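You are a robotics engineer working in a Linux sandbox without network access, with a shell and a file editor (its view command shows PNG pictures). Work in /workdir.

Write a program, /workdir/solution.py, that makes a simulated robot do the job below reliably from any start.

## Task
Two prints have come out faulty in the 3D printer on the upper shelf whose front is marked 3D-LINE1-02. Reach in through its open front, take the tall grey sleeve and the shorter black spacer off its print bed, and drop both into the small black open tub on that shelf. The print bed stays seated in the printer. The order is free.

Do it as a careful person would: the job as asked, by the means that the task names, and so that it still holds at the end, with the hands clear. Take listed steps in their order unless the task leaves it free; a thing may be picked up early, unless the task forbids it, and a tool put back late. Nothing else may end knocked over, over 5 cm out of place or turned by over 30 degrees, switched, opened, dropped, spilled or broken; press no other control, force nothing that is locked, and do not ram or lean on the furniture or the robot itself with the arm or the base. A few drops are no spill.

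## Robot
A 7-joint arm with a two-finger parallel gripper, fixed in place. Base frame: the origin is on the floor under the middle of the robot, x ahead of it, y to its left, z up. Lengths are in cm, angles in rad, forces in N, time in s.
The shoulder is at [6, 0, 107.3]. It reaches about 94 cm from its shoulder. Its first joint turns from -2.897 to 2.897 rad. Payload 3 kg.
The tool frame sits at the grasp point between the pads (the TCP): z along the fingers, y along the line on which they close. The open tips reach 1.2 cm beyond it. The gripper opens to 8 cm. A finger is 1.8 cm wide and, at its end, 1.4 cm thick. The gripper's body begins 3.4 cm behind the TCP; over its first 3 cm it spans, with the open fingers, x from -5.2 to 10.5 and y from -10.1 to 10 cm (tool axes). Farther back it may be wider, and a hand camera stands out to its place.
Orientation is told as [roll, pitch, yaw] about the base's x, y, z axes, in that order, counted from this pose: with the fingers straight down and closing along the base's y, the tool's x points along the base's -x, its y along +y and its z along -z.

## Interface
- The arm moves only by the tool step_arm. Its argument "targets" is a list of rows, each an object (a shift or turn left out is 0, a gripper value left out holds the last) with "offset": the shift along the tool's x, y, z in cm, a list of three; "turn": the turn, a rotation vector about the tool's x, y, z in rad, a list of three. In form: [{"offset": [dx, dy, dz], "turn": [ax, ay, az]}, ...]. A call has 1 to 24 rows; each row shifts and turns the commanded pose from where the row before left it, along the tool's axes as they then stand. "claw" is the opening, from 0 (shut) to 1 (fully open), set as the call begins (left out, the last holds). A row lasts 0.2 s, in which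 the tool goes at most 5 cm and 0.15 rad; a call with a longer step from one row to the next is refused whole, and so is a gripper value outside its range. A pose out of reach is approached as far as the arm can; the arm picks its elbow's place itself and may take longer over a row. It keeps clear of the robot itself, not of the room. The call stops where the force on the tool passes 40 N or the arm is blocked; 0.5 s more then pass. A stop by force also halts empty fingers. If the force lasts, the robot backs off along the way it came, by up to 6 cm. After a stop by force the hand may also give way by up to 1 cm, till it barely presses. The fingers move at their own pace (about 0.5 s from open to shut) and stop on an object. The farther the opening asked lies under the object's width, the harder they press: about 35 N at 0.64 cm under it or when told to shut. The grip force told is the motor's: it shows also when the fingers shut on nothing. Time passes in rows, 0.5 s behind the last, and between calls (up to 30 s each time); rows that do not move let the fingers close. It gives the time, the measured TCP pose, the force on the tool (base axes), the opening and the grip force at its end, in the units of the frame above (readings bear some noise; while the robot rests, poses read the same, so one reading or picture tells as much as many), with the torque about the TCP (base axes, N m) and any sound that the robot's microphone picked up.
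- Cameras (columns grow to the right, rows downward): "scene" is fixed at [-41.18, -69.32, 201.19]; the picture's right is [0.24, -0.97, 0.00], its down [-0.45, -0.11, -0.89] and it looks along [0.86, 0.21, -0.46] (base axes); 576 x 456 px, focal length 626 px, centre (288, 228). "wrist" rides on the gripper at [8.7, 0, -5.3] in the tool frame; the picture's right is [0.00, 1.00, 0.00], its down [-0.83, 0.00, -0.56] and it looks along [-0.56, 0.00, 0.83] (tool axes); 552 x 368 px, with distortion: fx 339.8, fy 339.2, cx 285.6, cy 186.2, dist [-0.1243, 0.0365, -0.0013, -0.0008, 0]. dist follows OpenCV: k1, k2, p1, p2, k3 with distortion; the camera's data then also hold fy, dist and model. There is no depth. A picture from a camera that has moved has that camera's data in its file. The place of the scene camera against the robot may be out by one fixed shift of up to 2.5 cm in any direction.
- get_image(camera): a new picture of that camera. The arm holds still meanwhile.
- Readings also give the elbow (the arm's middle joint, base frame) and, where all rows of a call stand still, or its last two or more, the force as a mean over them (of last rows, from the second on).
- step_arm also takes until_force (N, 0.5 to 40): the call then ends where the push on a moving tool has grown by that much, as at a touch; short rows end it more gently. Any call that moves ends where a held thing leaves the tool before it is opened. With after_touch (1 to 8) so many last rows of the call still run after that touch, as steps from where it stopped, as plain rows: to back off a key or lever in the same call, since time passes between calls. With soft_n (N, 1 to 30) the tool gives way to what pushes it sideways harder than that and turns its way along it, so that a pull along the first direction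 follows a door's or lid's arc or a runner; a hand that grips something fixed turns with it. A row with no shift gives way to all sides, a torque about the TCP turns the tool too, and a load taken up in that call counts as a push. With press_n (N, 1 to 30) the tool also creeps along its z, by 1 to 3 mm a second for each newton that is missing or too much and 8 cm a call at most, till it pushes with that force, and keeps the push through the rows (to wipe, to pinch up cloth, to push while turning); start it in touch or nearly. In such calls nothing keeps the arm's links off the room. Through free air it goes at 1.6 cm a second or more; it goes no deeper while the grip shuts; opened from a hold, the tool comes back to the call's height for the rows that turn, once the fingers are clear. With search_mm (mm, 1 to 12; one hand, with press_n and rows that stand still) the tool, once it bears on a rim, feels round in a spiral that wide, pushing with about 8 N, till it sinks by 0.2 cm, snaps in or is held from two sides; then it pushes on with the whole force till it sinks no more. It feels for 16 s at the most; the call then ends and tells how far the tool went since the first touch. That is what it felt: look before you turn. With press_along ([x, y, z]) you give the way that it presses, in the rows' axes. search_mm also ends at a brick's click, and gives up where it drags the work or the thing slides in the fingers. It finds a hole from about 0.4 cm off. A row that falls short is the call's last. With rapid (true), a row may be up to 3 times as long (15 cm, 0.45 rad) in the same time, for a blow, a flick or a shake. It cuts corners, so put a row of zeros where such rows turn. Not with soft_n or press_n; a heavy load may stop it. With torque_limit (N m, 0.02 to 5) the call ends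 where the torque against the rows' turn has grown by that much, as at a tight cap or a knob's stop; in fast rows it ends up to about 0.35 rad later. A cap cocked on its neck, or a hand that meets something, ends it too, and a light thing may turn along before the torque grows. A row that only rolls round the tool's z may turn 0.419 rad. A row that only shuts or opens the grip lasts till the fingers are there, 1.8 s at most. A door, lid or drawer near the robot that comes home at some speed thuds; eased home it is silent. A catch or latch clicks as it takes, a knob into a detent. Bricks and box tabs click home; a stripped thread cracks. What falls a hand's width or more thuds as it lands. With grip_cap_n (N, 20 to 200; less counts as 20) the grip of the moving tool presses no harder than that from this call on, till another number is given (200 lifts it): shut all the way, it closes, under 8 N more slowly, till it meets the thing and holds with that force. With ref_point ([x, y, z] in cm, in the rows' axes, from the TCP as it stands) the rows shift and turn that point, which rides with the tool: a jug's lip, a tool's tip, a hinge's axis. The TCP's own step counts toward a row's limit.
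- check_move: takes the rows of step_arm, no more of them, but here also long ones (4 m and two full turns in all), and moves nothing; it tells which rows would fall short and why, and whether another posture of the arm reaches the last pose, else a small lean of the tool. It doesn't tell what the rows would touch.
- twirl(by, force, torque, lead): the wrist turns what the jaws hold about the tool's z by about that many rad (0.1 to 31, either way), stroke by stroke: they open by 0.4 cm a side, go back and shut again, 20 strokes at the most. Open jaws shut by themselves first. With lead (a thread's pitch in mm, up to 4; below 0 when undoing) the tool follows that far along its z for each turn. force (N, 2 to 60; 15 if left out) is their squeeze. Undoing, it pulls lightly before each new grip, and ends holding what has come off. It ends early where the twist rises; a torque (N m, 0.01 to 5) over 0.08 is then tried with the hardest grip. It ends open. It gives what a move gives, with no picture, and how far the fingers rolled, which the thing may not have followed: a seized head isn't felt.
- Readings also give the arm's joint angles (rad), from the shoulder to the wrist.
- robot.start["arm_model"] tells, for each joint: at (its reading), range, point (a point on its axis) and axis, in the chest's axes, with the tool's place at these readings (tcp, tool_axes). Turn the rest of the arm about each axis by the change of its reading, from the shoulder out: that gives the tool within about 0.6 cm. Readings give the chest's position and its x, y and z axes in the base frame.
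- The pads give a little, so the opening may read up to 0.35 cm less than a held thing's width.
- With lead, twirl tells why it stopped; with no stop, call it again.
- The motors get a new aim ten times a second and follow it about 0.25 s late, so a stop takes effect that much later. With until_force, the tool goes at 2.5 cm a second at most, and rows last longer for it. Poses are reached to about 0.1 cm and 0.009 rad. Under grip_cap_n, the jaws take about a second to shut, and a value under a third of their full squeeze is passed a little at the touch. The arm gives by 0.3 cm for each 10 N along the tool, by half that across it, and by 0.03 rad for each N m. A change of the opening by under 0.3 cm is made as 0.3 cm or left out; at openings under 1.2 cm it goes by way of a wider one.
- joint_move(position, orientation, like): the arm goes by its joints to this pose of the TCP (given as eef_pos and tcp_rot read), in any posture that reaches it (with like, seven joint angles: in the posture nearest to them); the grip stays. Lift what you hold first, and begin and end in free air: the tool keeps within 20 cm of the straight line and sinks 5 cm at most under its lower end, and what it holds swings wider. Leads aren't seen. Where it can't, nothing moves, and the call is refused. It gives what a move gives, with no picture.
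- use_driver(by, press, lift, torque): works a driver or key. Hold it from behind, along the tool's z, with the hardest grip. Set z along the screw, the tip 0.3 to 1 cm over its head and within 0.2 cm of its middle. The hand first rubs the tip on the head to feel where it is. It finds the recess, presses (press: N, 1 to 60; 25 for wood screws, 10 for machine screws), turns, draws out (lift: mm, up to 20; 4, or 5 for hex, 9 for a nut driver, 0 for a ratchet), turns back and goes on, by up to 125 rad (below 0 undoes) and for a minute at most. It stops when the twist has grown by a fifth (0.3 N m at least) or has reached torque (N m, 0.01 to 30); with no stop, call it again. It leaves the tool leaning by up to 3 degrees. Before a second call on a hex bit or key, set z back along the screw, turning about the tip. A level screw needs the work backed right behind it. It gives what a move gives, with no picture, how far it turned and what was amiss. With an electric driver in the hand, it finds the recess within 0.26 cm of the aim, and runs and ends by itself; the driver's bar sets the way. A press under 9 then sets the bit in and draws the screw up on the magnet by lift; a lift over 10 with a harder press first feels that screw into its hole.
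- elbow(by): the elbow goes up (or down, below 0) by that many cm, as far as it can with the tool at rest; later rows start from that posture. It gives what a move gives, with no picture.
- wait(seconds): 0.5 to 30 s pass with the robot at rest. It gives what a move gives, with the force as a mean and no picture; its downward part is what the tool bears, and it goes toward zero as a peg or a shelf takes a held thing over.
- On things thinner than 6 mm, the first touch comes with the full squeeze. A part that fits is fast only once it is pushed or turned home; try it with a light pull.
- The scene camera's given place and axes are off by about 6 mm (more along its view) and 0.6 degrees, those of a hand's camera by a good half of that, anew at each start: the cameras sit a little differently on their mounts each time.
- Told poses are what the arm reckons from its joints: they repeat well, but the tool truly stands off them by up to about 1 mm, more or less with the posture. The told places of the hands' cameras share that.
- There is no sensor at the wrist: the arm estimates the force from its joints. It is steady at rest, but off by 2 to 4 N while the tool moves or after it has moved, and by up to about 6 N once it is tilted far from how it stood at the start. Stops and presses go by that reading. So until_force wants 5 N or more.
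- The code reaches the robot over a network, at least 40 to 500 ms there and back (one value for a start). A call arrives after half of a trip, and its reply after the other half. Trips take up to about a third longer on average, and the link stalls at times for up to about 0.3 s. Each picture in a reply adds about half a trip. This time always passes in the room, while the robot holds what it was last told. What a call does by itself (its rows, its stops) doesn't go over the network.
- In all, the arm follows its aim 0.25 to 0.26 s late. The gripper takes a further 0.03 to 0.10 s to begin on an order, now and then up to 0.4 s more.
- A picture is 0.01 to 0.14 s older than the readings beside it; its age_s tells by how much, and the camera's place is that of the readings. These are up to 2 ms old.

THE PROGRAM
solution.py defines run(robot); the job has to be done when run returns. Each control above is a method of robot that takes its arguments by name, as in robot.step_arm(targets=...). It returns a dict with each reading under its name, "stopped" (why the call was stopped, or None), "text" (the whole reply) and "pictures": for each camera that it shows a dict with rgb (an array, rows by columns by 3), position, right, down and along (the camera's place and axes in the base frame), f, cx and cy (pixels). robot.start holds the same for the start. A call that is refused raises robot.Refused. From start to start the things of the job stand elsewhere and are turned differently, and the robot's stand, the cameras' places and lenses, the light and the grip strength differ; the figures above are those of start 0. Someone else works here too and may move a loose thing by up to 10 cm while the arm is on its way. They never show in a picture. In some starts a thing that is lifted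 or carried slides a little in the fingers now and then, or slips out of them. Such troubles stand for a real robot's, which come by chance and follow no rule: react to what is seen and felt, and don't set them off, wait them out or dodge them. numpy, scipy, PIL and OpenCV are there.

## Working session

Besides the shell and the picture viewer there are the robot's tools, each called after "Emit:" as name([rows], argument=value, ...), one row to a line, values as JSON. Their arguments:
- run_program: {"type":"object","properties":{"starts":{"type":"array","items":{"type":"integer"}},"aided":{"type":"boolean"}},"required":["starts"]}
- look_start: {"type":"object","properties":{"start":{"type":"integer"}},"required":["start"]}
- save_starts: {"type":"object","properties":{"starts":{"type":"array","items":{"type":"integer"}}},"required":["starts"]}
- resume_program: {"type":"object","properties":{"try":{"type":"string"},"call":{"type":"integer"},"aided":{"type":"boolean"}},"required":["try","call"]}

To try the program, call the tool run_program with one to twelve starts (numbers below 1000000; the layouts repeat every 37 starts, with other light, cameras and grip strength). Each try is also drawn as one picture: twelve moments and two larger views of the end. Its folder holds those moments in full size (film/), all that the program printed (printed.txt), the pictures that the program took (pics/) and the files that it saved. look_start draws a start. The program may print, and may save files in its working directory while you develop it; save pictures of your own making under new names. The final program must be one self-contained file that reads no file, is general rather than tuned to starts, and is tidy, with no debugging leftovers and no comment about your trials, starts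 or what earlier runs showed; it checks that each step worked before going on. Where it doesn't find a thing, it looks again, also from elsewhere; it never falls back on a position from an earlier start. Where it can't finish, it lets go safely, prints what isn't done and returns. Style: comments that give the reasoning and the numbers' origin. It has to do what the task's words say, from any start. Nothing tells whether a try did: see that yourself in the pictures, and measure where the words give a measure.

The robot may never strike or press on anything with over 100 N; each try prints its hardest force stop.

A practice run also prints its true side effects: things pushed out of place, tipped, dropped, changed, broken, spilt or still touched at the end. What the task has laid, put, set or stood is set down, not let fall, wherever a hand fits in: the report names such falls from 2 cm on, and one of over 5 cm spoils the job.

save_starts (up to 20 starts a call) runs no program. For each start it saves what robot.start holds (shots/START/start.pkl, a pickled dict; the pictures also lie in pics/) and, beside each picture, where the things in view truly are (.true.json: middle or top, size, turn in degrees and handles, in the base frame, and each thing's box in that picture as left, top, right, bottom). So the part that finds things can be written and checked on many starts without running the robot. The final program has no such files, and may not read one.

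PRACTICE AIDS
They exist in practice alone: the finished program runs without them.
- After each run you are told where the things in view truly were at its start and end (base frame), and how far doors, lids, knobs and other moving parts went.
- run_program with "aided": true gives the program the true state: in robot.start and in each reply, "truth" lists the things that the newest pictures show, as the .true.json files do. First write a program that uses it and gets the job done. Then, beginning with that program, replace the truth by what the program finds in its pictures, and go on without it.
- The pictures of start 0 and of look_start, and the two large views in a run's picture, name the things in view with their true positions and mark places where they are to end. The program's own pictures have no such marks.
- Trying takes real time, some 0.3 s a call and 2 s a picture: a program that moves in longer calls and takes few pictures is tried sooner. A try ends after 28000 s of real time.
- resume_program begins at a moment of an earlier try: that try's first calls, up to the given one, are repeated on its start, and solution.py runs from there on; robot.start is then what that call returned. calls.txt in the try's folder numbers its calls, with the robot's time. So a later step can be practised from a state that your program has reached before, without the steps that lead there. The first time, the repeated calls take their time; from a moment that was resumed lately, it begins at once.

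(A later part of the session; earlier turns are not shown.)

```bash
cd /workdir && ls && wc -l src/*.py && cat mk.sh && cat src/00_head.py src/10_arm.py
```

```text
cal.py
cands.pkl
core.py
data.py
dev.py
dev_fall.py
devlog.py
dry.py
est.pkl
exp2.py
exp3.py
feas.py
feas2.py
job0.py
kin.py
label.npy
log.pkl
logsheet.py
mk.sh
mk0.sh
mounts.pkl
p.txt
p1.txt
p2.txt
pics
plan1.py
plan_test.py
reg.pkl
rows.pkl
runs
sheet.py
shots
solution.py
src
src_bak1
start0
t1.py
t10.py
t11.py
t12.py
t13.py
t14.py
t15.py
t16.py
t17.py
t2.py
t20.py
t21.py
t22.py
t23.py
t24.py
t25.py
t26.py
t27.py
t28.py
t29.py
t3.py
t30.py
t31.py
t32.py
t33.py
t4.py
t5.py
t6.py
t7.py
t8.py
t9.py
tab.py
view
why.py
    9 src/00_head.py
  243 src/10_arm.py
  219 src/20_move.py
  159 src/30_see.py
  115 src/32_printer.py
  191 src/34_things.py
  132 src/40_plan.py
  330 src/50_job.py
 1398 total
cat src/[0-4]*.py > core.py; cat core.py src/50_job.py $@ > solution.py
import copy
from collections import namedtuple

import cv2
import numpy as np
from scipy import ndimage
from scipy.optimize import least_squares
from scipy.spatial.transform import Rotation

# ---------------------------------------------------------------------------------------------
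# Poses (4 x 4 matrices, cm)
# ---------------------------------------------------------------------------------------------

UP = np.array([0.0, 0.0, 1.0])
FINGERS_DOWN = np.diag([-1.0, 1.0, -1.0])  # the tool's axes where tcp_rot reads zero


def pose(position=(0, 0, 0), axes=np.eye(3)):
    matrix = np.zeros(np.broadcast_shapes(np.shape(position)[:-1], axes.shape[:-2]) + (4, 4))
    matrix[..., :3, :3], matrix[..., :3, 3], matrix[..., 3, 3] = axes, position, 1
    return matrix


def turned(axis, degrees):
    return Rotation.from_euler(axis, degrees, degrees=True).as_matrix()


def moved(matrix, shift):
    return pose(matrix[..., :3, 3] + shift, matrix[..., :3, :3])


def place(matrix, points):
    points = np.asarray(points, float)
    shift = matrix[..., None, :3, 3] if points.ndim > 1 else matrix[..., :3, 3]
    return points @ matrix[..., :3, :3].swapaxes(-1, -2) + shift


def hand(position, yaw, pitch, roll=0.0):
    """Tool poses with the camera on top: yaw turns left, pitch dips the fingers (degrees)."""
    level = np.array([[0.0, 0.0, 1.0], [0.0, -1.0, 0.0], [1.0, 0.0, 0.0]])
    angles = np.stack(np.broadcast_arrays(yaw, pitch, roll), -1)
    return pose(position, turned("ZYX", angles) @ level)


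def between(a, b, count):
    """So many poses on the straight way from a to b, b included; a and b may be arrays."""
    a, b = np.broadcast_arrays(a, b)
    share = np.arange(1, count + 1)[:, None] / count
    rest = (a[..., :3, :3].swapaxes(-1, -2) @ b[..., :3, :3]).reshape(-1, 3, 3)
    twists = share * Rotation.from_matrix(rest).as_rotvec()[:, None]
    turns = Rotation.from_rotvec(twists.reshape(-1, 3)).as_matrix()
    a, b = a[..., None, :, :], b[..., None, :, :]
    return pose(a[..., :3, 3] + share * (b - a)[..., :3, 3],
                a[..., :3, :3] @ turns.reshape(a.shape[:-3] + (count, 3, 3)))


def apart(a, b):
    """Distance (cm) and angle (rad) between two poses."""
    return (np.linalg.norm(b[:3, 3] - a[:3, 3]),
            Rotation.from_matrix(a[:3, :3].T @ b[:3, :3]).magnitude())


def chain(stops, counts):
    """Paths along straight lines through the stops, with so many poses on each leg."""
    stops = np.broadcast_arrays(*stops)
    return np.concatenate([between(*leg) for leg in zip(stops, stops[1:], counts)], -3)


def line(stops, step=2.0):
    """One path through the stops, in steps of at most that many cm and 0.04 rad for each cm."""
    legs = [apart(a, b) for a, b in zip(stops, stops[1:])]
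    return chain(stops, [int(max(way, angle / 0.04) / step) + 1 for way, angle in legs])


def evolve(merit, mean, spread, rounds=8, size=120):
    """Cross-entropy search: the parameters with the highest merit, and that merit."""
    random = np.random.default_rng(0)
    mean, spread = np.array(mean, float), np.diag(np.square(spread, dtype=float))
    best = mean
    for _ in range(rounds):
        trials = random.multivariate_normal(mean, spread, size, method="eigh")
        trials[0], trials[1] = best, mean
        merits = merit(trials)
        elite = trials[np.argsort(-merits)[:size // 8]]
        spread = 0.5 * spread + 0.5 * (elite - mean).T @ (elite - mean) / len(elite)
        best, mean = elite[0], elite.mean(0)
    return best, merits.max()


# ---------------------------------------------------------------------------------------------
# The arm: a Franka Panda. Nothing keeps it off the room, so every move is played through first.
# ---------------------------------------------------------------------------------------------

SHOULDER = (6.0, 0.0, 107.3)
# The maker's link table (a, alpha, d), and how this robot's readings map to its joint angles.
LINKS = [(0, 0, 0), (0, -90, 0), (0, 90, 31.6), (8.25, 90, 0), (-8.25, -90, 38.4), (0, 90, 0),
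         (8.8, 90, 0)]
JOINT_SIGN = np.array([1, 1, 1, -1, 1, -1, 1.0])
JOINT_ZERO = np.array([0, 0, 0, 0, 0, np.pi, np.pi / 4])
FLANGE_TO_TOOL = pose((0, 0, 20.7), turned("z", 135))
ELBOW, WRIST, TOOL = 3, 5, 7  # places in the list of frames: seven links, then the tool
# The elbow is straight at 0.47 rad and the wrist at 0; rows can't be followed through there.
MOST_STRETCHED = 0.6, 0.15

# Balls that cover the links: frame, centre, radius, and the gap that each is to keep. The
# elbow's place is foreseen less well than the hand's, so it keeps the widest gap.
ARM_BALLS = [(frame, *ball, gap) for frame, gap, balls in [
    (1, 3.5, [(0, 0, 7.5, 6), (0, -12, 0, 6), (0, -17, 0, 6)]),
    (2, 3.5, [(0, 0, -9, 6), (8.25, 7, 0, 5.6), (8.25, 2, 0, 5.7), (4, 3, -3, 5.7)]),
    (3, 3.5, [(0, 0, 2, 5.7), (0, 0, 7.2, 5.6), (-8.25, 8, 0, 6), (-4, 3, 3, 5.7)]),
    (4, 3.0, [(0, 0, -22, 5.8), (0, 4.5, -18, 4.5), (0, 7.5, -14, 3.7)]),
    (4, 2.0, [(0, 8.5, -10, 3.7), (0, 9, -6, 3.9), (0, 3.5, 0, 5.3), (0, 8.3, 0, 5.2)]),
    (5, 1.5, [(0, 0, 1.5, 5.3), (4.4, 1, 1, 5)]),
    (5, 0.8, [(8.8, 5.2, 0, 4.2), (8.8, 1.5, 0, 4.8), (8.8, -2.5, 0, 4.8)]),
    (TOOL, 1.0, [(0, 0, -12.8, 4.7), (2, -6, -12.4, 2.8), (-2, -6, -12.4, 2.8)]),
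] for ball in balls]
# The gripper's body as the data sheet gives it (y to 10.1, x from -5.2), and the camera.
ARM_BALLS += [(TOOL, 0, y, z, radius, 0.7) for y in (-7.2, -4.8, -2.4, 0, 2.4, 4.8, 7.2)
              for z, radius in ((-5.3, 2.3), (-7.9, 3.0))]
ARM_BALLS += [(TOOL, side * x, y, z, 1.0, 0.7) for side in (-1, 1) for y in (-9.2, 9.2)
              for x, z in ((1.0, -4.3), (1.2, -6), (1.4, -7.7), (1.5, -9.2))]
ARM_BALLS += [(TOOL, -3.2, 0, -5.4, 2.15, 0.3), (TOOL, 8.9, 0, -6, 2.4, 1.0),
              (TOOL, 5.3, 0, -7.8, 1.8, 1.0)]


def finger_balls(opening):
    """Balls (x, y, z, radius) round the fingers at this opening, in the tool's frame."""
    return [(0, side * (opening / 2 + out), z, radius) for side in (-1, 1)
            for out, z, radius in ((0.7, 0.3, 1.1), (1.0, -1.3, 1.2), (1.4, -2.7, 1.3))]


def link_frames(joints):
    """Frames of the links and the tool in the base frame, for any array of postures."""
    angles = np.asarray(joints) * JOINT_SIGN + JOINT_ZERO
    frames, frame = [], pose(SHOULDER)
    for k, (a, alpha, d) in enumerate(LINKS):
        spin = np.zeros(angles.shape[:-1] + (4, 4))
        spin[..., 0, 0] = spin[..., 1, 1] = np.cos(angles[..., k])
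        spin[..., 1, 0] = np.sin(angles[..., k])
        spin[..., 0, 1] = -spin[..., 1, 0]
        spin[..., 2, 2] = spin[..., 3, 3] = 1
        spin[..., 2, 3] = d
        frame = frame @ pose((a, 0, 0), turned("x", alpha)) @ spin
        frames.append(frame)
    return np.stack(frames + [frame @ FLANGE_TO_TOOL], axis=-3)


def pose_error(frames, goal):
    """Jacobian and the way from the tool to the goal; 30 cm weigh as much as one radian."""
    tool = frames[..., TOOL, :, :]
    axes = frames[..., :TOOL, :3, 2] * JOINT_SIGN[:, None]
    levers = tool[..., None, :3, 3] - frames[..., :TOOL, :3, 3]
    jacobian = np.concatenate([np.cross(axes, levers) / 30, axes], -1).swapaxes(-1, -2)
    twist = 0.5 * np.cross(tool[..., :3, :3], goal[..., :3, :3], axis=-2).sum(-1)
    return jacobian, np.concatenate([(goal[..., :3, 3] - tool[..., :3, 3]) / 30, twist], -1)


def replay(joints, paths):
    """Postures along each of the tool's paths, and by how much (cm) each pose is missed.

    step_arm takes the least joint motion for each row, which is what the pseudo-inverse gives.
    """
    joints = np.array(np.broadcast_to(joints, (len(paths), 7)))
    postures, misses = [], []
    frames = link_frames(joints)
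    for goal in paths.swapaxes(0, 1):
        for share in (0.5, 1.0, 1.0):
            jacobian, error = pose_error(frames, goal)
            square = jacobian @ jacobian.swapaxes(1, 2) + 1e-3 * np.eye(6)
            change = (jacobian.swapaxes(1, 2) @ np.linalg.solve(square, error[..., None]))[..., 0]
            joints = joints + np.clip(share * change, -0.3, 0.3)
            frames = link_frames(joints)
        postures.append(joints)
        misses.append(30 * np.linalg.norm(pose_error(frames, goal)[1], axis=-1))
    return np.stack(postures, 1), np.stack(misses, 1)


def swing_elbow(joints, rise):
    """Postures while the elbow rises by that many cm (or sinks) and the tool rests."""
    postures, first = [joints], link_frames(joints)
    for _ in range(30):
        frames = link_frames(joints)
        jacobian, error = pose_error(frames, first[TOOL])
        idle = np.linalg.svd(jacobian)[2][-1]  # the joint motion that doesn't move the tool
        slope = (link_frames(joints + 0.01 * idle) - frames)[ELBOW, 2, 3] / 0.01
        rest = rise - (frames - first)[ELBOW, 2, 3]
        if abs(slope) < 1 or abs(rest) < 0.1:
            break
        joints = joints + idle * np.clip(rest / slope, -0.1, 0.1) + np.linalg.pinv(jacobian) @ error
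        postures.append(joints)
    return np.array(postures)


def box(u, v, z):
    """An upright box as (pose, half sizes), from its three ranges."""
    ranges = np.array([u, v, z], float)
    return pose(ranges.mean(1)), np.ptp(ranges, axis=1) / 2


def plank(v, a, b, depth):
    """A box whose front edge runs from a to b, both (u, z), and which reaches depth behind it."""
    (u0, z0), (u1, z1) = a, b
    axes = turned("y", np.degrees(np.arctan2(u1 - u0, z1 - z0)))
    centre = np.array([(u0 + u1) / 2, np.mean(v), (z0 + z1) / 2]) + axes[:, 0] * depth / 2
    return pose(centre, axes), np.array([depth, np.ptp(v), np.hypot(u1 - u0, z1 - z0)]) / 2


def gaps(points, boxes):
    """Distance from each point to the nearest of the boxes; below zero inside of one."""
    nearest = np.full(points.shape[:-1], np.inf)
    for frame, half in boxes:
        out = np.abs((points - frame[:3, 3]) @ frame[:3, :3]) - half
        x, y, z = np.moveaxis(out, -1, 0)
        outside = np.sqrt(np.maximum(x, 0) ** 2 + np.maximum(y, 0) ** 2 + np.maximum(z, 0) ** 2)
        nearest = np.minimum(nearest, outside + np.minimum(np.maximum(np.maximum(x, y), z), 0))
    return nearest


# The robot's own mast with its head, in the base frame.
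MAST = [box((-20.5, -14.5), (14.5, 20.5), (70, 165)), box((-24, -7), (10.5, 25), (154, 167))]

# ---------------------------------------------------------------------------------------------
# The furniture in the printer's frame: the origin is on the floor under the middle of the bed,
# u points into the printer, v to the left, z up. Sizes are measured with the hand camera.
# ---------------------------------------------------------------------------------------------

SHELF_Z, DECK_Z, BED_Z, ROOF_Z = 138.9, 144.7, 148.5, 175.5
FRONT_U, SIDE_V = -16.5, 29.2

FURNITURE = [
    box((-27, 40), (-49.3, 250), (130.5, SHELF_Z)),          # shelf with its front beam
    box((-27, 40), (-49.3, 250), (0, 92)),                   # what stands on the shelf below
    box((-26.5, -21.3), (-49.3, -42.5), (0, 250)),           # the rack's upright
    box((-33, -26), (-50, -46), (125, 135)),                 # hook on it
    box((-22, 40), (-47, -44), (138, 143.5)),                # level brace
    plank((-47.2, -44.2), (-22.2, 141), (12.4, 190), 2.6),   # slanted brace
    box((-300, 40), (-90, -50), (0, 250)),                   # lamp, wall and the next rack
    box((-97, -74), (41, 62), (0, 100)),                     # post in the aisle
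    box((-19, 30), (42, 70), (SHELF_Z, 175)),                # dry box
    box((-21, -18), (35, 38), (SHELF_Z, 143)),               # spare part on the shelf
    box((FRONT_U, 16.5), (-SIDE_V, SIDE_V), (SHELF_Z, DECK_Z)),
    box((-17.4, -16), (22.5, 25), (140, 143.5)),             # power switch
    box((-17, -16), (-25.8, -18.6), (140.6, 142.8)),         # start key and bed-down key
    box((-8, 8), (-17.5, 17.5), (DECK_Z, BED_Z)),
    box((-9.8, 9), (-13, 13), (DECK_Z, 148)),                # the bed's carrier
    box((-1.2, 1.2), (-19, 19), (DECK_Z, 148.4)),
    box((8.5, 16.5), (-SIDE_V, SIDE_V), (DECK_Z, ROOF_Z)),   # back wall with the bed's lift
    box((FRONT_U, 16.5), (-SIDE_V, SIDE_V), (168.3, ROOF_Z)),
    box((-10.7, -8.8), (-21.5, 21.5), (167.4, 169)),         # light bar under the roof
    box((-3.7, 3.7), (16.4, 24.6), (165.3, 169)),            # parked print head
] + [plank(v, *edge) for v in ((-SIDE_V, -27.9), (27.9, SIDE_V))  # side walls: slant and foot
     for edge in (((-3, 149.7), (2, 168.5), 12), ((-11, DECK_Z), (-3, 149.7), 5))]
```

```bash
cd /workdir && cat src/20_move.py
```

```text
class Trouble(Exception):
    """A step did not work out; the text tells what was seen or felt."""


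class NoWay(Trouble):
    """No move for a step leaves the arm room enough; nothing has moved."""


# A family of moves. For an array of trials, moves(trials) gives the poses that each passes, what
# it is worth, and a margin (cm) that must stay over zero. The search begins at the wish.
Family = namedtuple("Family", "moves wish spread opening")
Move = namedtuple("Move", "stops opening merit least")


def shortfall(slack, room):
    return np.square(np.maximum(room - slack, 0)).sum(-1)


class Arm:
    """Moves the robot, with all poses given in the printer's frame."""

    def __init__(self, robot):
        self.robot = robot
        self.reading = robot.start
        self.limits = np.array(robot.start["arm_model"]["range"], float)
        self.limits[ELBOW, 0], self.limits[WRIST, 0] = MOST_STRETCHED
        self.printer = np.eye(4)  # the printer's frame in the base frame
        self.opening = 8.0        # of the jaws, cm
        self.load = []            # balls (x, y, z, radius) round what the jaws hold
        self.things = []          # boxes round the loose things
        self.care = 1.0           # the share of their gaps that the arm's balls keep

    @property
    def joints(self):
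        return np.array(self.reading["joint angles"], float)

    @property
    def tool_in_base(self):
        axes = Rotation.from_euler("xyz", self.reading["tcp_rot"]).as_matrix() @ FINGERS_DOWN
        return pose(self.reading["eef_pos"], axes)

    @property
    def tool(self):
        return np.linalg.inv(self.printer) @ self.tool_in_base

    def bearing(self, point):
        """Direction from the shoulder to a point, in degrees."""
        u, v = np.subtract(point[:2], place(np.linalg.inv(self.printer), SHOULDER)[:2])
        return np.degrees(np.arctan2(v, u))

    def slack(self, postures, opening=None):
        """Room to spare (cm) in these postures; a joint near its stop counts as lack of room."""
        jaws = finger_balls(opening or self.opening) + self.load
        balls, frames = np.array(ARM_BALLS + [(TOOL, *ball, 0.1) for ball in jaws]), link_frames(postures)
        centres = np.concatenate([place(frames[..., k, :, :], balls[balls[:, 0] == k, 1:4])
                                  for k in range(TOOL + 1)], -2)
        found = np.minimum(gaps(centres, MAST), gaps(place(np.linalg.inv(self.printer), centres),
                                                     FURNITURE + self.things))
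        to_stop = np.minimum(postures - self.limits[:, 0], self.limits[:, 1] - postures).min(-1)
        return np.minimum((found - balls[:, 4] - self.care * balls[:, 5]).min(-1), 25 * (to_stop - 0.04))

    def foresee(self, paths, joints=None, opening=None):
        """Room to spare at each pose of each path, and the postures along them."""
        postures, misses = replay(self.joints if joints is None else joints, self.printer @ paths)
        return np.minimum(self.slack(postures, opening), 8 - 30 * misses), postures

    def elbow_places(self):
        """The present posture, then others that the elbow can swing to, each with its rise (cm)."""
        yield 0, self.joints
        needed = min(self.slack(self.joints), 0.5) - 0.2
        for wish in (4, -4, 9, -9):
            swing = swing_elbow(self.joints, wish)
            rise = np.diff(link_frames(swing[[0, -1]])[:, ELBOW, 2, 3])[0]
            if abs(rise) > abs(wish) - 3.5 and self.slack(swing).min() > needed:
                yield float(rise), swing[-1]

    def command(self, **order):
        self.reading = self.robot.step_arm(**order)

    def follow(self, stops, step=2.0, guard=None):
        """Go straight through the stops. With a guard (N), go slowly and halt at such a push."""
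        path = line([self.tool, *stops], step) if len(stops) else []
        for first in range(0, len(path), 24):
            poses = np.concatenate([self.tool[None], path[first:first + 24]])
            rows = [{"offset": change[:3, 3].tolist(),
                     "turn": Rotation.from_matrix(change[:3, :3]).as_rotvec().tolist()}
                    for change in np.linalg.inv(poses[:-1]) @ poses[1:]]
            self.command(targets=rows, **({"until_force": guard} if guard else {}))
            way, angle = apart(self.tool, poses[-1])
            if self.reading["stopped"] or way > 0.8 or angle > 0.05:
                raise Trouble(f"the move ended early ({self.reading['stopped'] or 'fell short'})")

    def set_jaws(self, opening):
        """Open or shut the jaws; the still rows outlast their half second and the order's delay."""
        self.command(targets=[{}] * 4, claw=opening / 8)
        self.opening = max(opening, self.reading["grip_width"])

    def best_move(self, family, joints, room):
        """The family's best move. How its first stop is reached is left to route()."""
        def judge(trials):
            stops, value, margin = family.moves(trials)
            paths = chain([self.tool, *stops], [5] + [3] * (len(stops) - 1))
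            spare = self.foresee(paths, joints, family.opening)[0][:, 4:]
            lack = shortfall(spare, room) + 30 * shortfall(spare, 0) + 100 * np.minimum(margin, 0) ** 2
            return value - lack, np.minimum(spare.min(1), margin)

        best = evolve(lambda trials: judge(trials)[0], family.wish, family.spread, size=96)[0][None]
        stops = [stop[0] for stop in family.moves(best)[0]]
        return Move(stops, family.opening, *np.ravel(judge(best)))

    def choose(self, families, room, purpose):
        """The best move of all the families, with that much room (cm) to spare if it can be had.

        If none is clear, other places of the elbow are tried, and last of all narrower gaps.
        """
        for self.care in (1.0, 0.4):
            for _, joints in self.elbow_places():
                moves = [self.best_move(family, joints, room) for family in families]
                moves = [move for move in moves if move.least > -0.1]
                if moves:
                    return max(moves, key=lambda move: move.merit)
        raise NoWay(f"the arm has no room to {purpose}")

    def route(self, stops, joints, room):
        """Two more stops that lead to the first of the given ones, and the least room on the way.

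        They lie on the straight line if that leaves the room (cm) to spare, else they are shifted
        and turned till it does. Near its ends a way can't have more room than the ends have.
        """
        start, goal = self.tool, stops[0]
        thirds = between(start, goal, 3)[:2]
        way, angle = apart(start, goal)
        counts = [int(np.clip(max(way / 4.5, angle / 0.25), 1, 9)) + 1] * 3 + [3] * (len(stops) - 1)

        def vias(changes):
            changes = changes.reshape(-1, 2, 6).swapaxes(0, 1)
            return [pose(third[:3, 3] + change[:, :3],
                         Rotation.from_rotvec(change[:, 3:] / 25).as_matrix() @ third[:3, :3])
                    for third, change in zip(thirds, changes)]

        def slack(changes):
            return self.foresee(chain([start, *vias(changes), *stops], counts), joints)[0]

        def merit(changes):
            spare = slack(changes)
            return (-shortfall(spare, wanted) - 10 * shortfall(spare, np.minimum(wanted, 0))
                    - 0.004 * np.square(changes).sum(1))

        best, steps = np.zeros((1, 12)), 3 * counts[0]
        straight, share = slack(best)[0], np.arange(1, steps + 1) / steps
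        wanted = np.clip(straight, 0, room)
        wanted[:steps] = np.minimum(room, np.minimum(
            self.slack(joints) + 0.25 * way * share, wanted[steps - 1] + 0.25 * way * (1 - share)))
        if (wanted - straight).max() > 0.2:
            best = evolve(merit, best[0], np.full(12, 2.5))[0][None]
        return [via[0] for via in vias(best)], (slack(best) - np.minimum(wanted, 0)).min()

    def go(self, stops, room=1.5, step=2.0):
        """Go to the first stop, in a posture from which the others can follow.

        If no way is clear from the present posture, the elbow is raised or lowered first.
        """
        for rise, joints in self.elbow_places():
            vias, least = self.route(stops, joints, room)
            if least > -0.3 and rise:
                self.reading = self.robot.elbow(by=rise)
                vias, least = self.route(stops, self.joints, room)
            if least > -0.3:
                return self.follow(vias + stops[:1], step)
        raise NoWay("there is no clear way for the arm")

    def unfold(self):
        """Go from any posture to a pose that overlooks the printer, with the camera on top.

        The hand has to roll by half a turn, so the way is drawn in joint space: a straight line
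        with three sine waves laid over each joint. The printer's place is known only to about
        4 cm so far, so that much room is sought. The way also decides where the elbow stays,
        so a round trip to the bed and the tub counts toward its merit.
        """
        start, to_printer = self.joints, np.linalg.inv(self.printer)
        share = np.arange(1, 37)[:, None] / 36
        waves = np.sin(np.pi * share * [1, 2, 3]) / [1, 2, 3]
        trip = [hand((-21, 4, 154), self.bearing((0, 4)) / 2, 25),
                hand((-8, 8, 153), self.bearing((0, 8)) / 2, 28),
                hand((-15, -20, 153), -40, 28), hand((-13, -35, 151), -55, 28)]

        def paths(trials):
            u, yaw, pitch = np.clip(trials[:, :3], (-34, -35, 8), (-25, 35, 25)).T
            goals = hand(np.c_[u, (u + 10) * np.tan(np.radians(yaw)), 153 + 0.3 * pitch], yaw, pitch)
            # Elbow up, facing the goal, and the last joint half a turn round, as its range allows.
            ahead = place(self.printer @ goals, (0, 0, -12)) - SHOULDER
            ends = np.tile([0, -0.8, 0, 2.0, 0, 1.2, -3.0], (len(trials), 1))
            ends[:, 0] = np.arctan2(ahead[:, 1], ahead[:, 0])
            ends = replay(ends, between(link_frames(ends)[:, TOOL], self.printer @ goals, 10))[0]
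            postures = start + share * (ends[:, -1:] - start) + waves @ trials[:, 3:].reshape(-1, 3, 7)
            return to_printer @ link_frames(postures)[:, :, TOOL]

        def merit(trials):
            way = paths(trials)
            slack, postures = self.foresee(np.hstack([way, chain([way[:, -1]] + trip, [2, 2, 4, 2])]))
            # Long steps could jump an obstacle, and lack of room is the worse the longer it lasts.
            steps = np.diff(postures[:, :len(share)], axis=1, prepend=np.tile(start, (len(way), 1, 1)))
            steps = np.linalg.norm(steps, axis=-1)
            lack = np.square(np.maximum(4.5 - slack[:, :len(share)], 0))
            return -((lack * (0.3 + 3 * steps)).sum(1) + 7 * shortfall(slack, 1.0) + 30 * np.square(steps).sum(1))

        # A hand that starts under the shelf has to swing out sideways first, by the first joint.
        for swing in (0, 1.5, -1.5, 0.8, 2.2):
            mean = np.r_[-29, self.bearing((0, 0)) / 2, 15, np.zeros(21)]
            mean[3::7] = swing * np.array([0.6, 1, 1])
            best = evolve(merit, mean, np.r_[3, 12, 5, np.full(21, 0.35)], rounds=16, size=160)[0]
            way = paths(best[None])[0]
            slack = self.foresee(line([self.tool, *way], 3.0)[None])[0][0]
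            # The start itself may be tight; from there the room has to grow.
            if (slack > np.minimum(self.slack(start) - 1 + 0.2 * np.arange(len(slack)), 0)).all():
                return self.follow(way, step=3.0)
        raise NoWay("there is no clear way to the printer's front")
```

```bash
cd /workdir && cat src/50_job.py
```

```text
# ---------------------------------------------------------------------------------------------
# The job
# ---------------------------------------------------------------------------------------------

# Views as (target, distance, yaw, pitch). The tub is seen from several sides, as it is black in
# a dark corner. The deck and the shelf are where a print lands if it slips on the way.
TUB_VIEWS = [((-12, -37, 145), *view) for view in ((30, -40, 20), (25, -50, 30), (22, -35, 36), (22, -65, 36))]
BED_VIEWS = [((-3, 1, BED_Z), 26, 0, 16), ((-4, 12, BED_Z), 26, 15, 18), ((-4, -6, BED_Z), 24, -20, 20)]
DECK_VIEW = (-10, -19, DECK_Z), 26, -20, 22
SHELF_VIEW = (-21, -20, SHELF_Z), 30, -20, 30
BED_CORNER = (-6.3, -14.5)  # the last place over the bed on the way to the tub
GUARD = 12.0  # N; twice the error of the force that the arm estimates
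SURE = 0.55   # the share of a print's outline that has to fit; chance alone fits up to half


class Job:
    def __init__(self, robot):
        self.robot, self.arm = robot, Arm(robot)
        self.mount = np.eye(4)        # how the hand camera sits off its told pose
        self.tub = None
        self.before = []              # pictures of bed, deck, shelf and tub before the first grip
        self.left = [SLEEVE, SPACER]  # the tall sleeve would be in the hand's way, so it goes first
        self.places = {}              # frames of the prints that are left, as last seen
        self.sighted = []             # those whose places are fresh enough to plan a grip on
        self.sleeve_top = None        # where the sleeve's top is, once it stands in the tub
        self.held = None              # kind and frame, in the tool's frame, of the print in hand
        self.way_in = []              # the stops of the last grip

    def look(self, masked=True):
        """A picture of the hand camera in the printer's frame."""
        picture = Picture(self.robot.get_image(camera="wrist")["pictures"]["wrist"], self.arm.tool_in_base)
        picture.camera = np.linalg.inv(self.arm.printer) @ picture.camera @ self.mount
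        return self.mask(picture) if masked else picture

    def mask(self, picture):
        """Leave the fingers and their load out of a picture."""
        for ball in finger_balls(self.arm.reading["grip_width"]) + self.arm.load:
            picture.hide(place(self.arm.tool, ball[:3]), 1.15 * ball[3])
        return picture

    def look_from(self, target, distance, yaw, pitch):
        if target[1] > -30:  # before the printer, the hand points halfway along the arm's bearing
            yaw += self.arm.bearing((0, 0)) / 2
        self.avoid()
        self.arm.go(plan_view(self.arm, np.array(target, float), distance, yaw, pitch))
        return self.look()

    def look_again(self, earlier):
        """A picture from the stand of an earlier one, and one of what has changed outside the tub."""
        self.avoid()
        self.arm.go([np.linalg.inv(self.arm.printer) @ earlier.stand])
        picture = self.look()
        news = picture.since(earlier)
        for centre in grid([-1.2, 1.2], [-2.6, 0, 2.6], SHELF_Z + np.array([2, 4.5, 7])):
            news.hide(place(self.tub, centre), 2.0)
        return picture, news

    def avoid(self, target=None):
        """Tell the arm of the loose things. Till the tub is found, it blocks that end of the shelf.

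        Of the print to be gripped only the core counts: the hand's balls keep 1 cm to spare.
        """
        things = [box((-24, 6), (-44, -30), (SHELF_Z, RIM_Z))] if self.tub is None else tub_boxes(self.tub)
        for kind, frame in self.places.items():
            core = frame, np.array([0.4, 0.4, kind.length / 2 - 0.3])
            things.append(core if kind is target else print_box(kind, frame))
        self.arm.things = things

    def place_printer(self):
        """Place the printer roughly with the scene camera. The arm may hide it, so it ducks."""
        picture = self.robot.start["pictures"]["scene"]
        for _ in range(3):
            printer, lead = find_printer(Picture(picture))
            if lead > 0.2:
                self.arm.printer = printer
                return
            if self.arm.tool[2, 3] > SHOULDER[2] + 10:
                self.arm.follow([moved(self.arm.tool, -8 * UP)], guard=GUARD)
            picture = self.robot.get_image(camera="scene")["pictures"]["scene"]
        raise Trouble("the scene camera doesn't show the printer")

    def settle(self, pictures, search):
        """Correct the printer's frame and the camera's mount, if the pictures show the printer."""
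        change, mount, share = register(pictures, search)
        if share < 0.55:
            return False
        self.arm.printer, self.mount = self.arm.printer @ change, self.mount @ mount
        for picture in pictures:
            picture.camera = np.linalg.inv(change) @ picture.camera @ mount
        return True

    def survey(self):
        """Measure the printer with the hand camera, read its marking, find the tub and the prints."""
        self.place_printer()
        self.avoid()
        self.arm.unfold()
        for turn in (-12, 24, None):
            front = self.look()
            if self.settle([front], search=6):
                whole, last_sign = read_marking(front, np.eye(4))
                if whole > 0.6 and last_sign > 0.45:
                    break
            if turn is None:
                raise Trouble("no printer marked 3D-LINE1-02 is in view")
            tool = backed(self.arm.tool, 2)
            self.arm.follow([pose(tool[:3, 3], turned("z", turn) @ tool[:3, :3])], guard=GUARD)
        pictures = [self.look_from(*view) for view in (SHELF_VIEW, *TUB_VIEWS[:2], DECK_VIEW, BED_VIEWS[0])]
        if not self.settle([front, *pictures], search=0.5):
            raise Trouble("the pictures of the printer don't agree")
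        shelf, *beside, deck, bed = pictures
        self.before = [bed, deck, shelf, beside[0]]
        self.seek_tub(beside)
        self.note_prints(bed)

    def seek_tub(self, pictures):
        """Find the tub in the pictures, adding views from elsewhere till its place is clear."""
        for view in TUB_VIEWS[::-1] + [None]:
            tub = find_tub(pictures[-3:], self.tub)
            if tub is not None:
                self.tub = tub
                return
            if view is None:
                raise Trouble("the tub isn't to be seen")
            pictures.append(self.look_from(*view))

    def note_prints(self, picture, news=None):
        """Note where the picture shows prints that aren't sighted yet."""
        for kind in self.left:
            if kind in self.sighted:
                continue
            frame, share = find_on_bed(kind, picture)
            if news is not None and share < 0.75:
                fallen, new_share = find_fallen(kind, news)
                if new_share > max(share - 0.1, 0.45):
                    frame, share = fit_resting(kind, fallen, picture)
            if share > SURE:
                self.places[kind] = frame
                self.sighted.append(kind)

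    def seek_prints(self):
        """Look round till all prints that are left are sighted: one unseen might get knocked."""
        for view in self.before + BED_VIEWS[1:]:
            if len(self.sighted) == len(self.left):
                return
            try:
                self.note_prints(*self.look_again(view) if view in self.before else [self.look_from(*view)])
            except NoWay:
                continue

    def choose_grip(self):
        """The first print that can be seen and reached, and its grip."""
        self.seek_prints()
        trouble = NoWay("no print that is left is to be seen")
        for kind in self.left:
            if kind in self.sighted:
                self.avoid(kind)
                try:
                    return kind, plan_grip(self.arm, kind, self.places[kind])
                except NoWay as no_way:
                    trouble = no_way
        self.sighted = []
        raise trouble

    def sight(self, kind, tolerance):
        """Measure a print again from close by; it has to be within the tolerance (cm) of its place."""
        former = self.places.pop(kind)
        frame, share = fit_resting(kind, former, self.look())
        if share < SURE - 0.05:
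            raise Trouble(f"the {kind.name} is no longer where it was")
        self.places[kind] = frame
        if apart(frame, former)[0] > tolerance or frame[:3, 2] @ former[:3, 2] < np.cos(np.radians(7)):
            self.sighted = [other for other in self.left if other in self.places]
            raise Trouble(f"the {kind.name} is off the place that its grip was planned for")
        return frame

    def pick(self, kind, grip):
        """Take a print. It is sighted three times on the way in, as someone may move it."""
        arm, (ready, above, at) = self.arm, grip.stops
        planned, shift, self.sighted = self.places[kind], np.zeros(3), []
        arm.set_jaws(grip.opening)
        arm.go(grip.stops)
        for leg in ([], [between(ready, above, 2)[0]], [above, at]):
            arm.follow([moved(stop, shift) for stop in leg], 1.0, GUARD)
            shift = (self.sight(kind, 0.4 if leg else 0.8) - planned)[:3, 3]
        self.way_in = [moved(stop, shift) for stop in grip.stops]
        arm.set_jaws(0)
        self.hold(kind, seated(np.linalg.inv(arm.tool) @ self.places.pop(kind)))
        arm.follow([self.way_in[1]], 0.5, GUARD + 3)

    def hold(self, kind, frame):
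        """Note how a print sits in the jaws, and check that their opening agrees."""
        # The pads give by up to 0.35 cm; on the foot ring they stand 0.6 cm wider.
        width = kind.length if abs(frame[1, 2]) > 0.7 else 2 * kind.radius
        if not -0.5 < self.arm.reading["grip_width"] - width < 0.9:
            self.held, self.arm.load = None, []
            raise Trouble(f"the jaws don't hold the {kind.name}")
        self.held, self.arm.load = (kind, frame), print_balls(kind, frame)

    def carry(self):
        """Keep low over the bed as far as it goes, so that a print that slips doesn't fall far."""
        arm, tool = self.arm, self.arm.tool
        if floor_under(*tool[:2, 3]) != BED_Z or tool[1, 3] < BED_CORNER[1] + 3:
            return
        self.avoid()
        yaw = np.degrees(np.arctan2(tool[1, 2], tool[0, 2]))
        corners = [pose((*BED_CORNER, tool[2, 3]), turned("z", wish - yaw) @ tool[:3, :3])
                   for wish in arm.bearing(BED_CORNER) / 2 + np.array([-12, -25, 0])]
        slack = arm.foresee(between(tool, np.array(corners), 12))[0].min(1)
        if slack.max() > -0.1:
            arm.follow([corners[np.minimum(slack, 0.2).argmax()]])

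    def aim(self):
        """Bring the held print before the tub, and give the stops from there into its mouth.

        A look from there tells whether the tub is still in place and the print has slid.
        """
        arm, kind = self.arm, self.held[0]
        # The sleeve goes to the far end, which leaves the easier end to the spacer.
        outward = self.tub[:3, 3] - place(np.linalg.inv(arm.printer), SHOULDER)
        toward = outward if len(self.left) > 1 else -outward
        occupied = [] if self.sleeve_top is None else [self.sleeve_top]
        for _ in range(4):
            self.avoid()
            tub, held = self.tub, self.held[1]
            stops = plan_release(arm, kind, held, tub, toward, occupied)
            arm.go(stops, room=0.8)
            picture = self.look(masked=False)
            seen = np.linalg.inv(arm.tool) @ find_held(kind, arm.tool @ held, picture)
            slid = apart(seen, held)[0] > 0.5
            self.hold(kind, seen if slid else held)
            self.seek_tub([self.mask(picture)])
            shift, turn = (self.tub - tub)[:3, 3], abs(self.tub[:3, 0] @ tub[:3, 1])
            if not slid and np.linalg.norm(shift) < 0.6 and turn < 0.08 and apart(arm.tool, stops[0])[0] < 1:
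                return [moved(stop, shift) for stop in stops]
        raise Trouble("the tub or the print doesn't stay in its place")

    def drop(self):
        """Let the held print go in the tub's mouth, draw back and check where it went."""
        kind, (before, over, inside) = self.held[0], self.aim()
        self.arm.follow([over, inside], 1.0, GUARD)
        self.hold(*self.held)
        self.let_go()
        self.arm.follow([over, before], 1.0, GUARD)
        self.arm.set_jaws(8)
        self.check_tub(kind)
        self.left.remove(kind)

    def let_go(self):
        self.arm.set_jaws(min(self.arm.reading["grip_width"] + 1.5, 8))
        self.held, self.arm.load = None, []

    def check_tub(self, kind):
        """Check a drop. Only a standing sleeve shows in the dark of the tub; otherwise a print
        counts as in when it is neither across the tub's mouth nor on the shelf around."""
        pictures = [self.look()]
        self.seek_tub(pictures)
        picture = pictures[-1]
        if kind is SLEEVE or SLEEVE not in self.left:
            sleeve = find_in_tub(picture, self.tub)
            self.sleeve_top = None if sleeve is None else place(sleeve, SLEEVE.length / 2 * UP)
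            if sleeve is not None:
                if kind is SLEEVE:
                    return
                picture.hide(self.sleeve_top, SLEEVE.radius)
        frame, share = find_perched(kind, picture, self.tub)
        if share < 0.75:
            frame, share = find_fallen(kind, self.look_again(self.before[-1])[1])
        if share > SURE:
            self.places[kind], self.sighted = frame, [kind]
            raise Trouble(f"the {kind.name} has missed the tub")

    def recover(self):
        """After a hitch: if the jaws are empty, open them and draw back the way they point."""
        arm = self.arm
        arm.reading = self.robot.wait(seconds=2)  # what moves comes to rest
        if self.held and arm.reading["grip_width"] > 1.0:
            return
        self.held, arm.load = None, []
        arm.set_jaws(max(arm.reading["grip_width"], 6))
        self.avoid()
        ways = np.array([between(arm.tool, backed(arm.tool, 7, slope), 5) for slope in (25, 10, 0, 45)])
        slack = np.minimum(arm.foresee(ways)[0], 0.5).sum(1)
        arm.follow([ways[slack.argmax(), -1]], 1.0, GUARD)

    def clear_bed(self):
        """Bring the prints to the tub one by one, taking up again after each hitch."""
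        patience = 10
        while self.left:
            try:
                if not self.held:
                    self.pick(*self.choose_grip())
                    self.carry()
                self.drop()
            except Trouble as trouble:
                # A search that found no way is unlikely to find one next time.
                patience -= 4 if isinstance(trouble, NoWay) else 1
                if patience <= 0:
                    raise
                print(f"Trying again: {trouble}.")
                if not isinstance(trouble, NoWay):
                    self.recover()

    def withdraw(self):
        """End with empty jaws and the hand clear. A print still in hand is set down where it stood."""
        self.avoid()
        if self.held:
            ready, above, at = self.way_in
            self.arm.go([above, at], room=0.5)
            self.arm.follow([at], 0.5, GUARD)
            self.let_go()
            self.arm.follow([above, ready], 1.0, GUARD)
        if self.tub is not None:
            self.arm.go(plan_view(self.arm, np.array([-12, -20, DECK_Z]), 38, -25, 20))


def run(robot):
    job = Job(robot)
    try:
        job.survey()
        job.clear_bed()
    except (Trouble, robot.Refused) as trouble:
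        print(f"Giving up: {trouble}.")
    try:
        job.withdraw()
    except (Trouble, robot.Refused) as trouble:
        print(f"The hand isn't clear: {trouble}.")
    for kind in job.left:
        print(f"Not done: the {kind.name} isn't known to be in the tub.")
```

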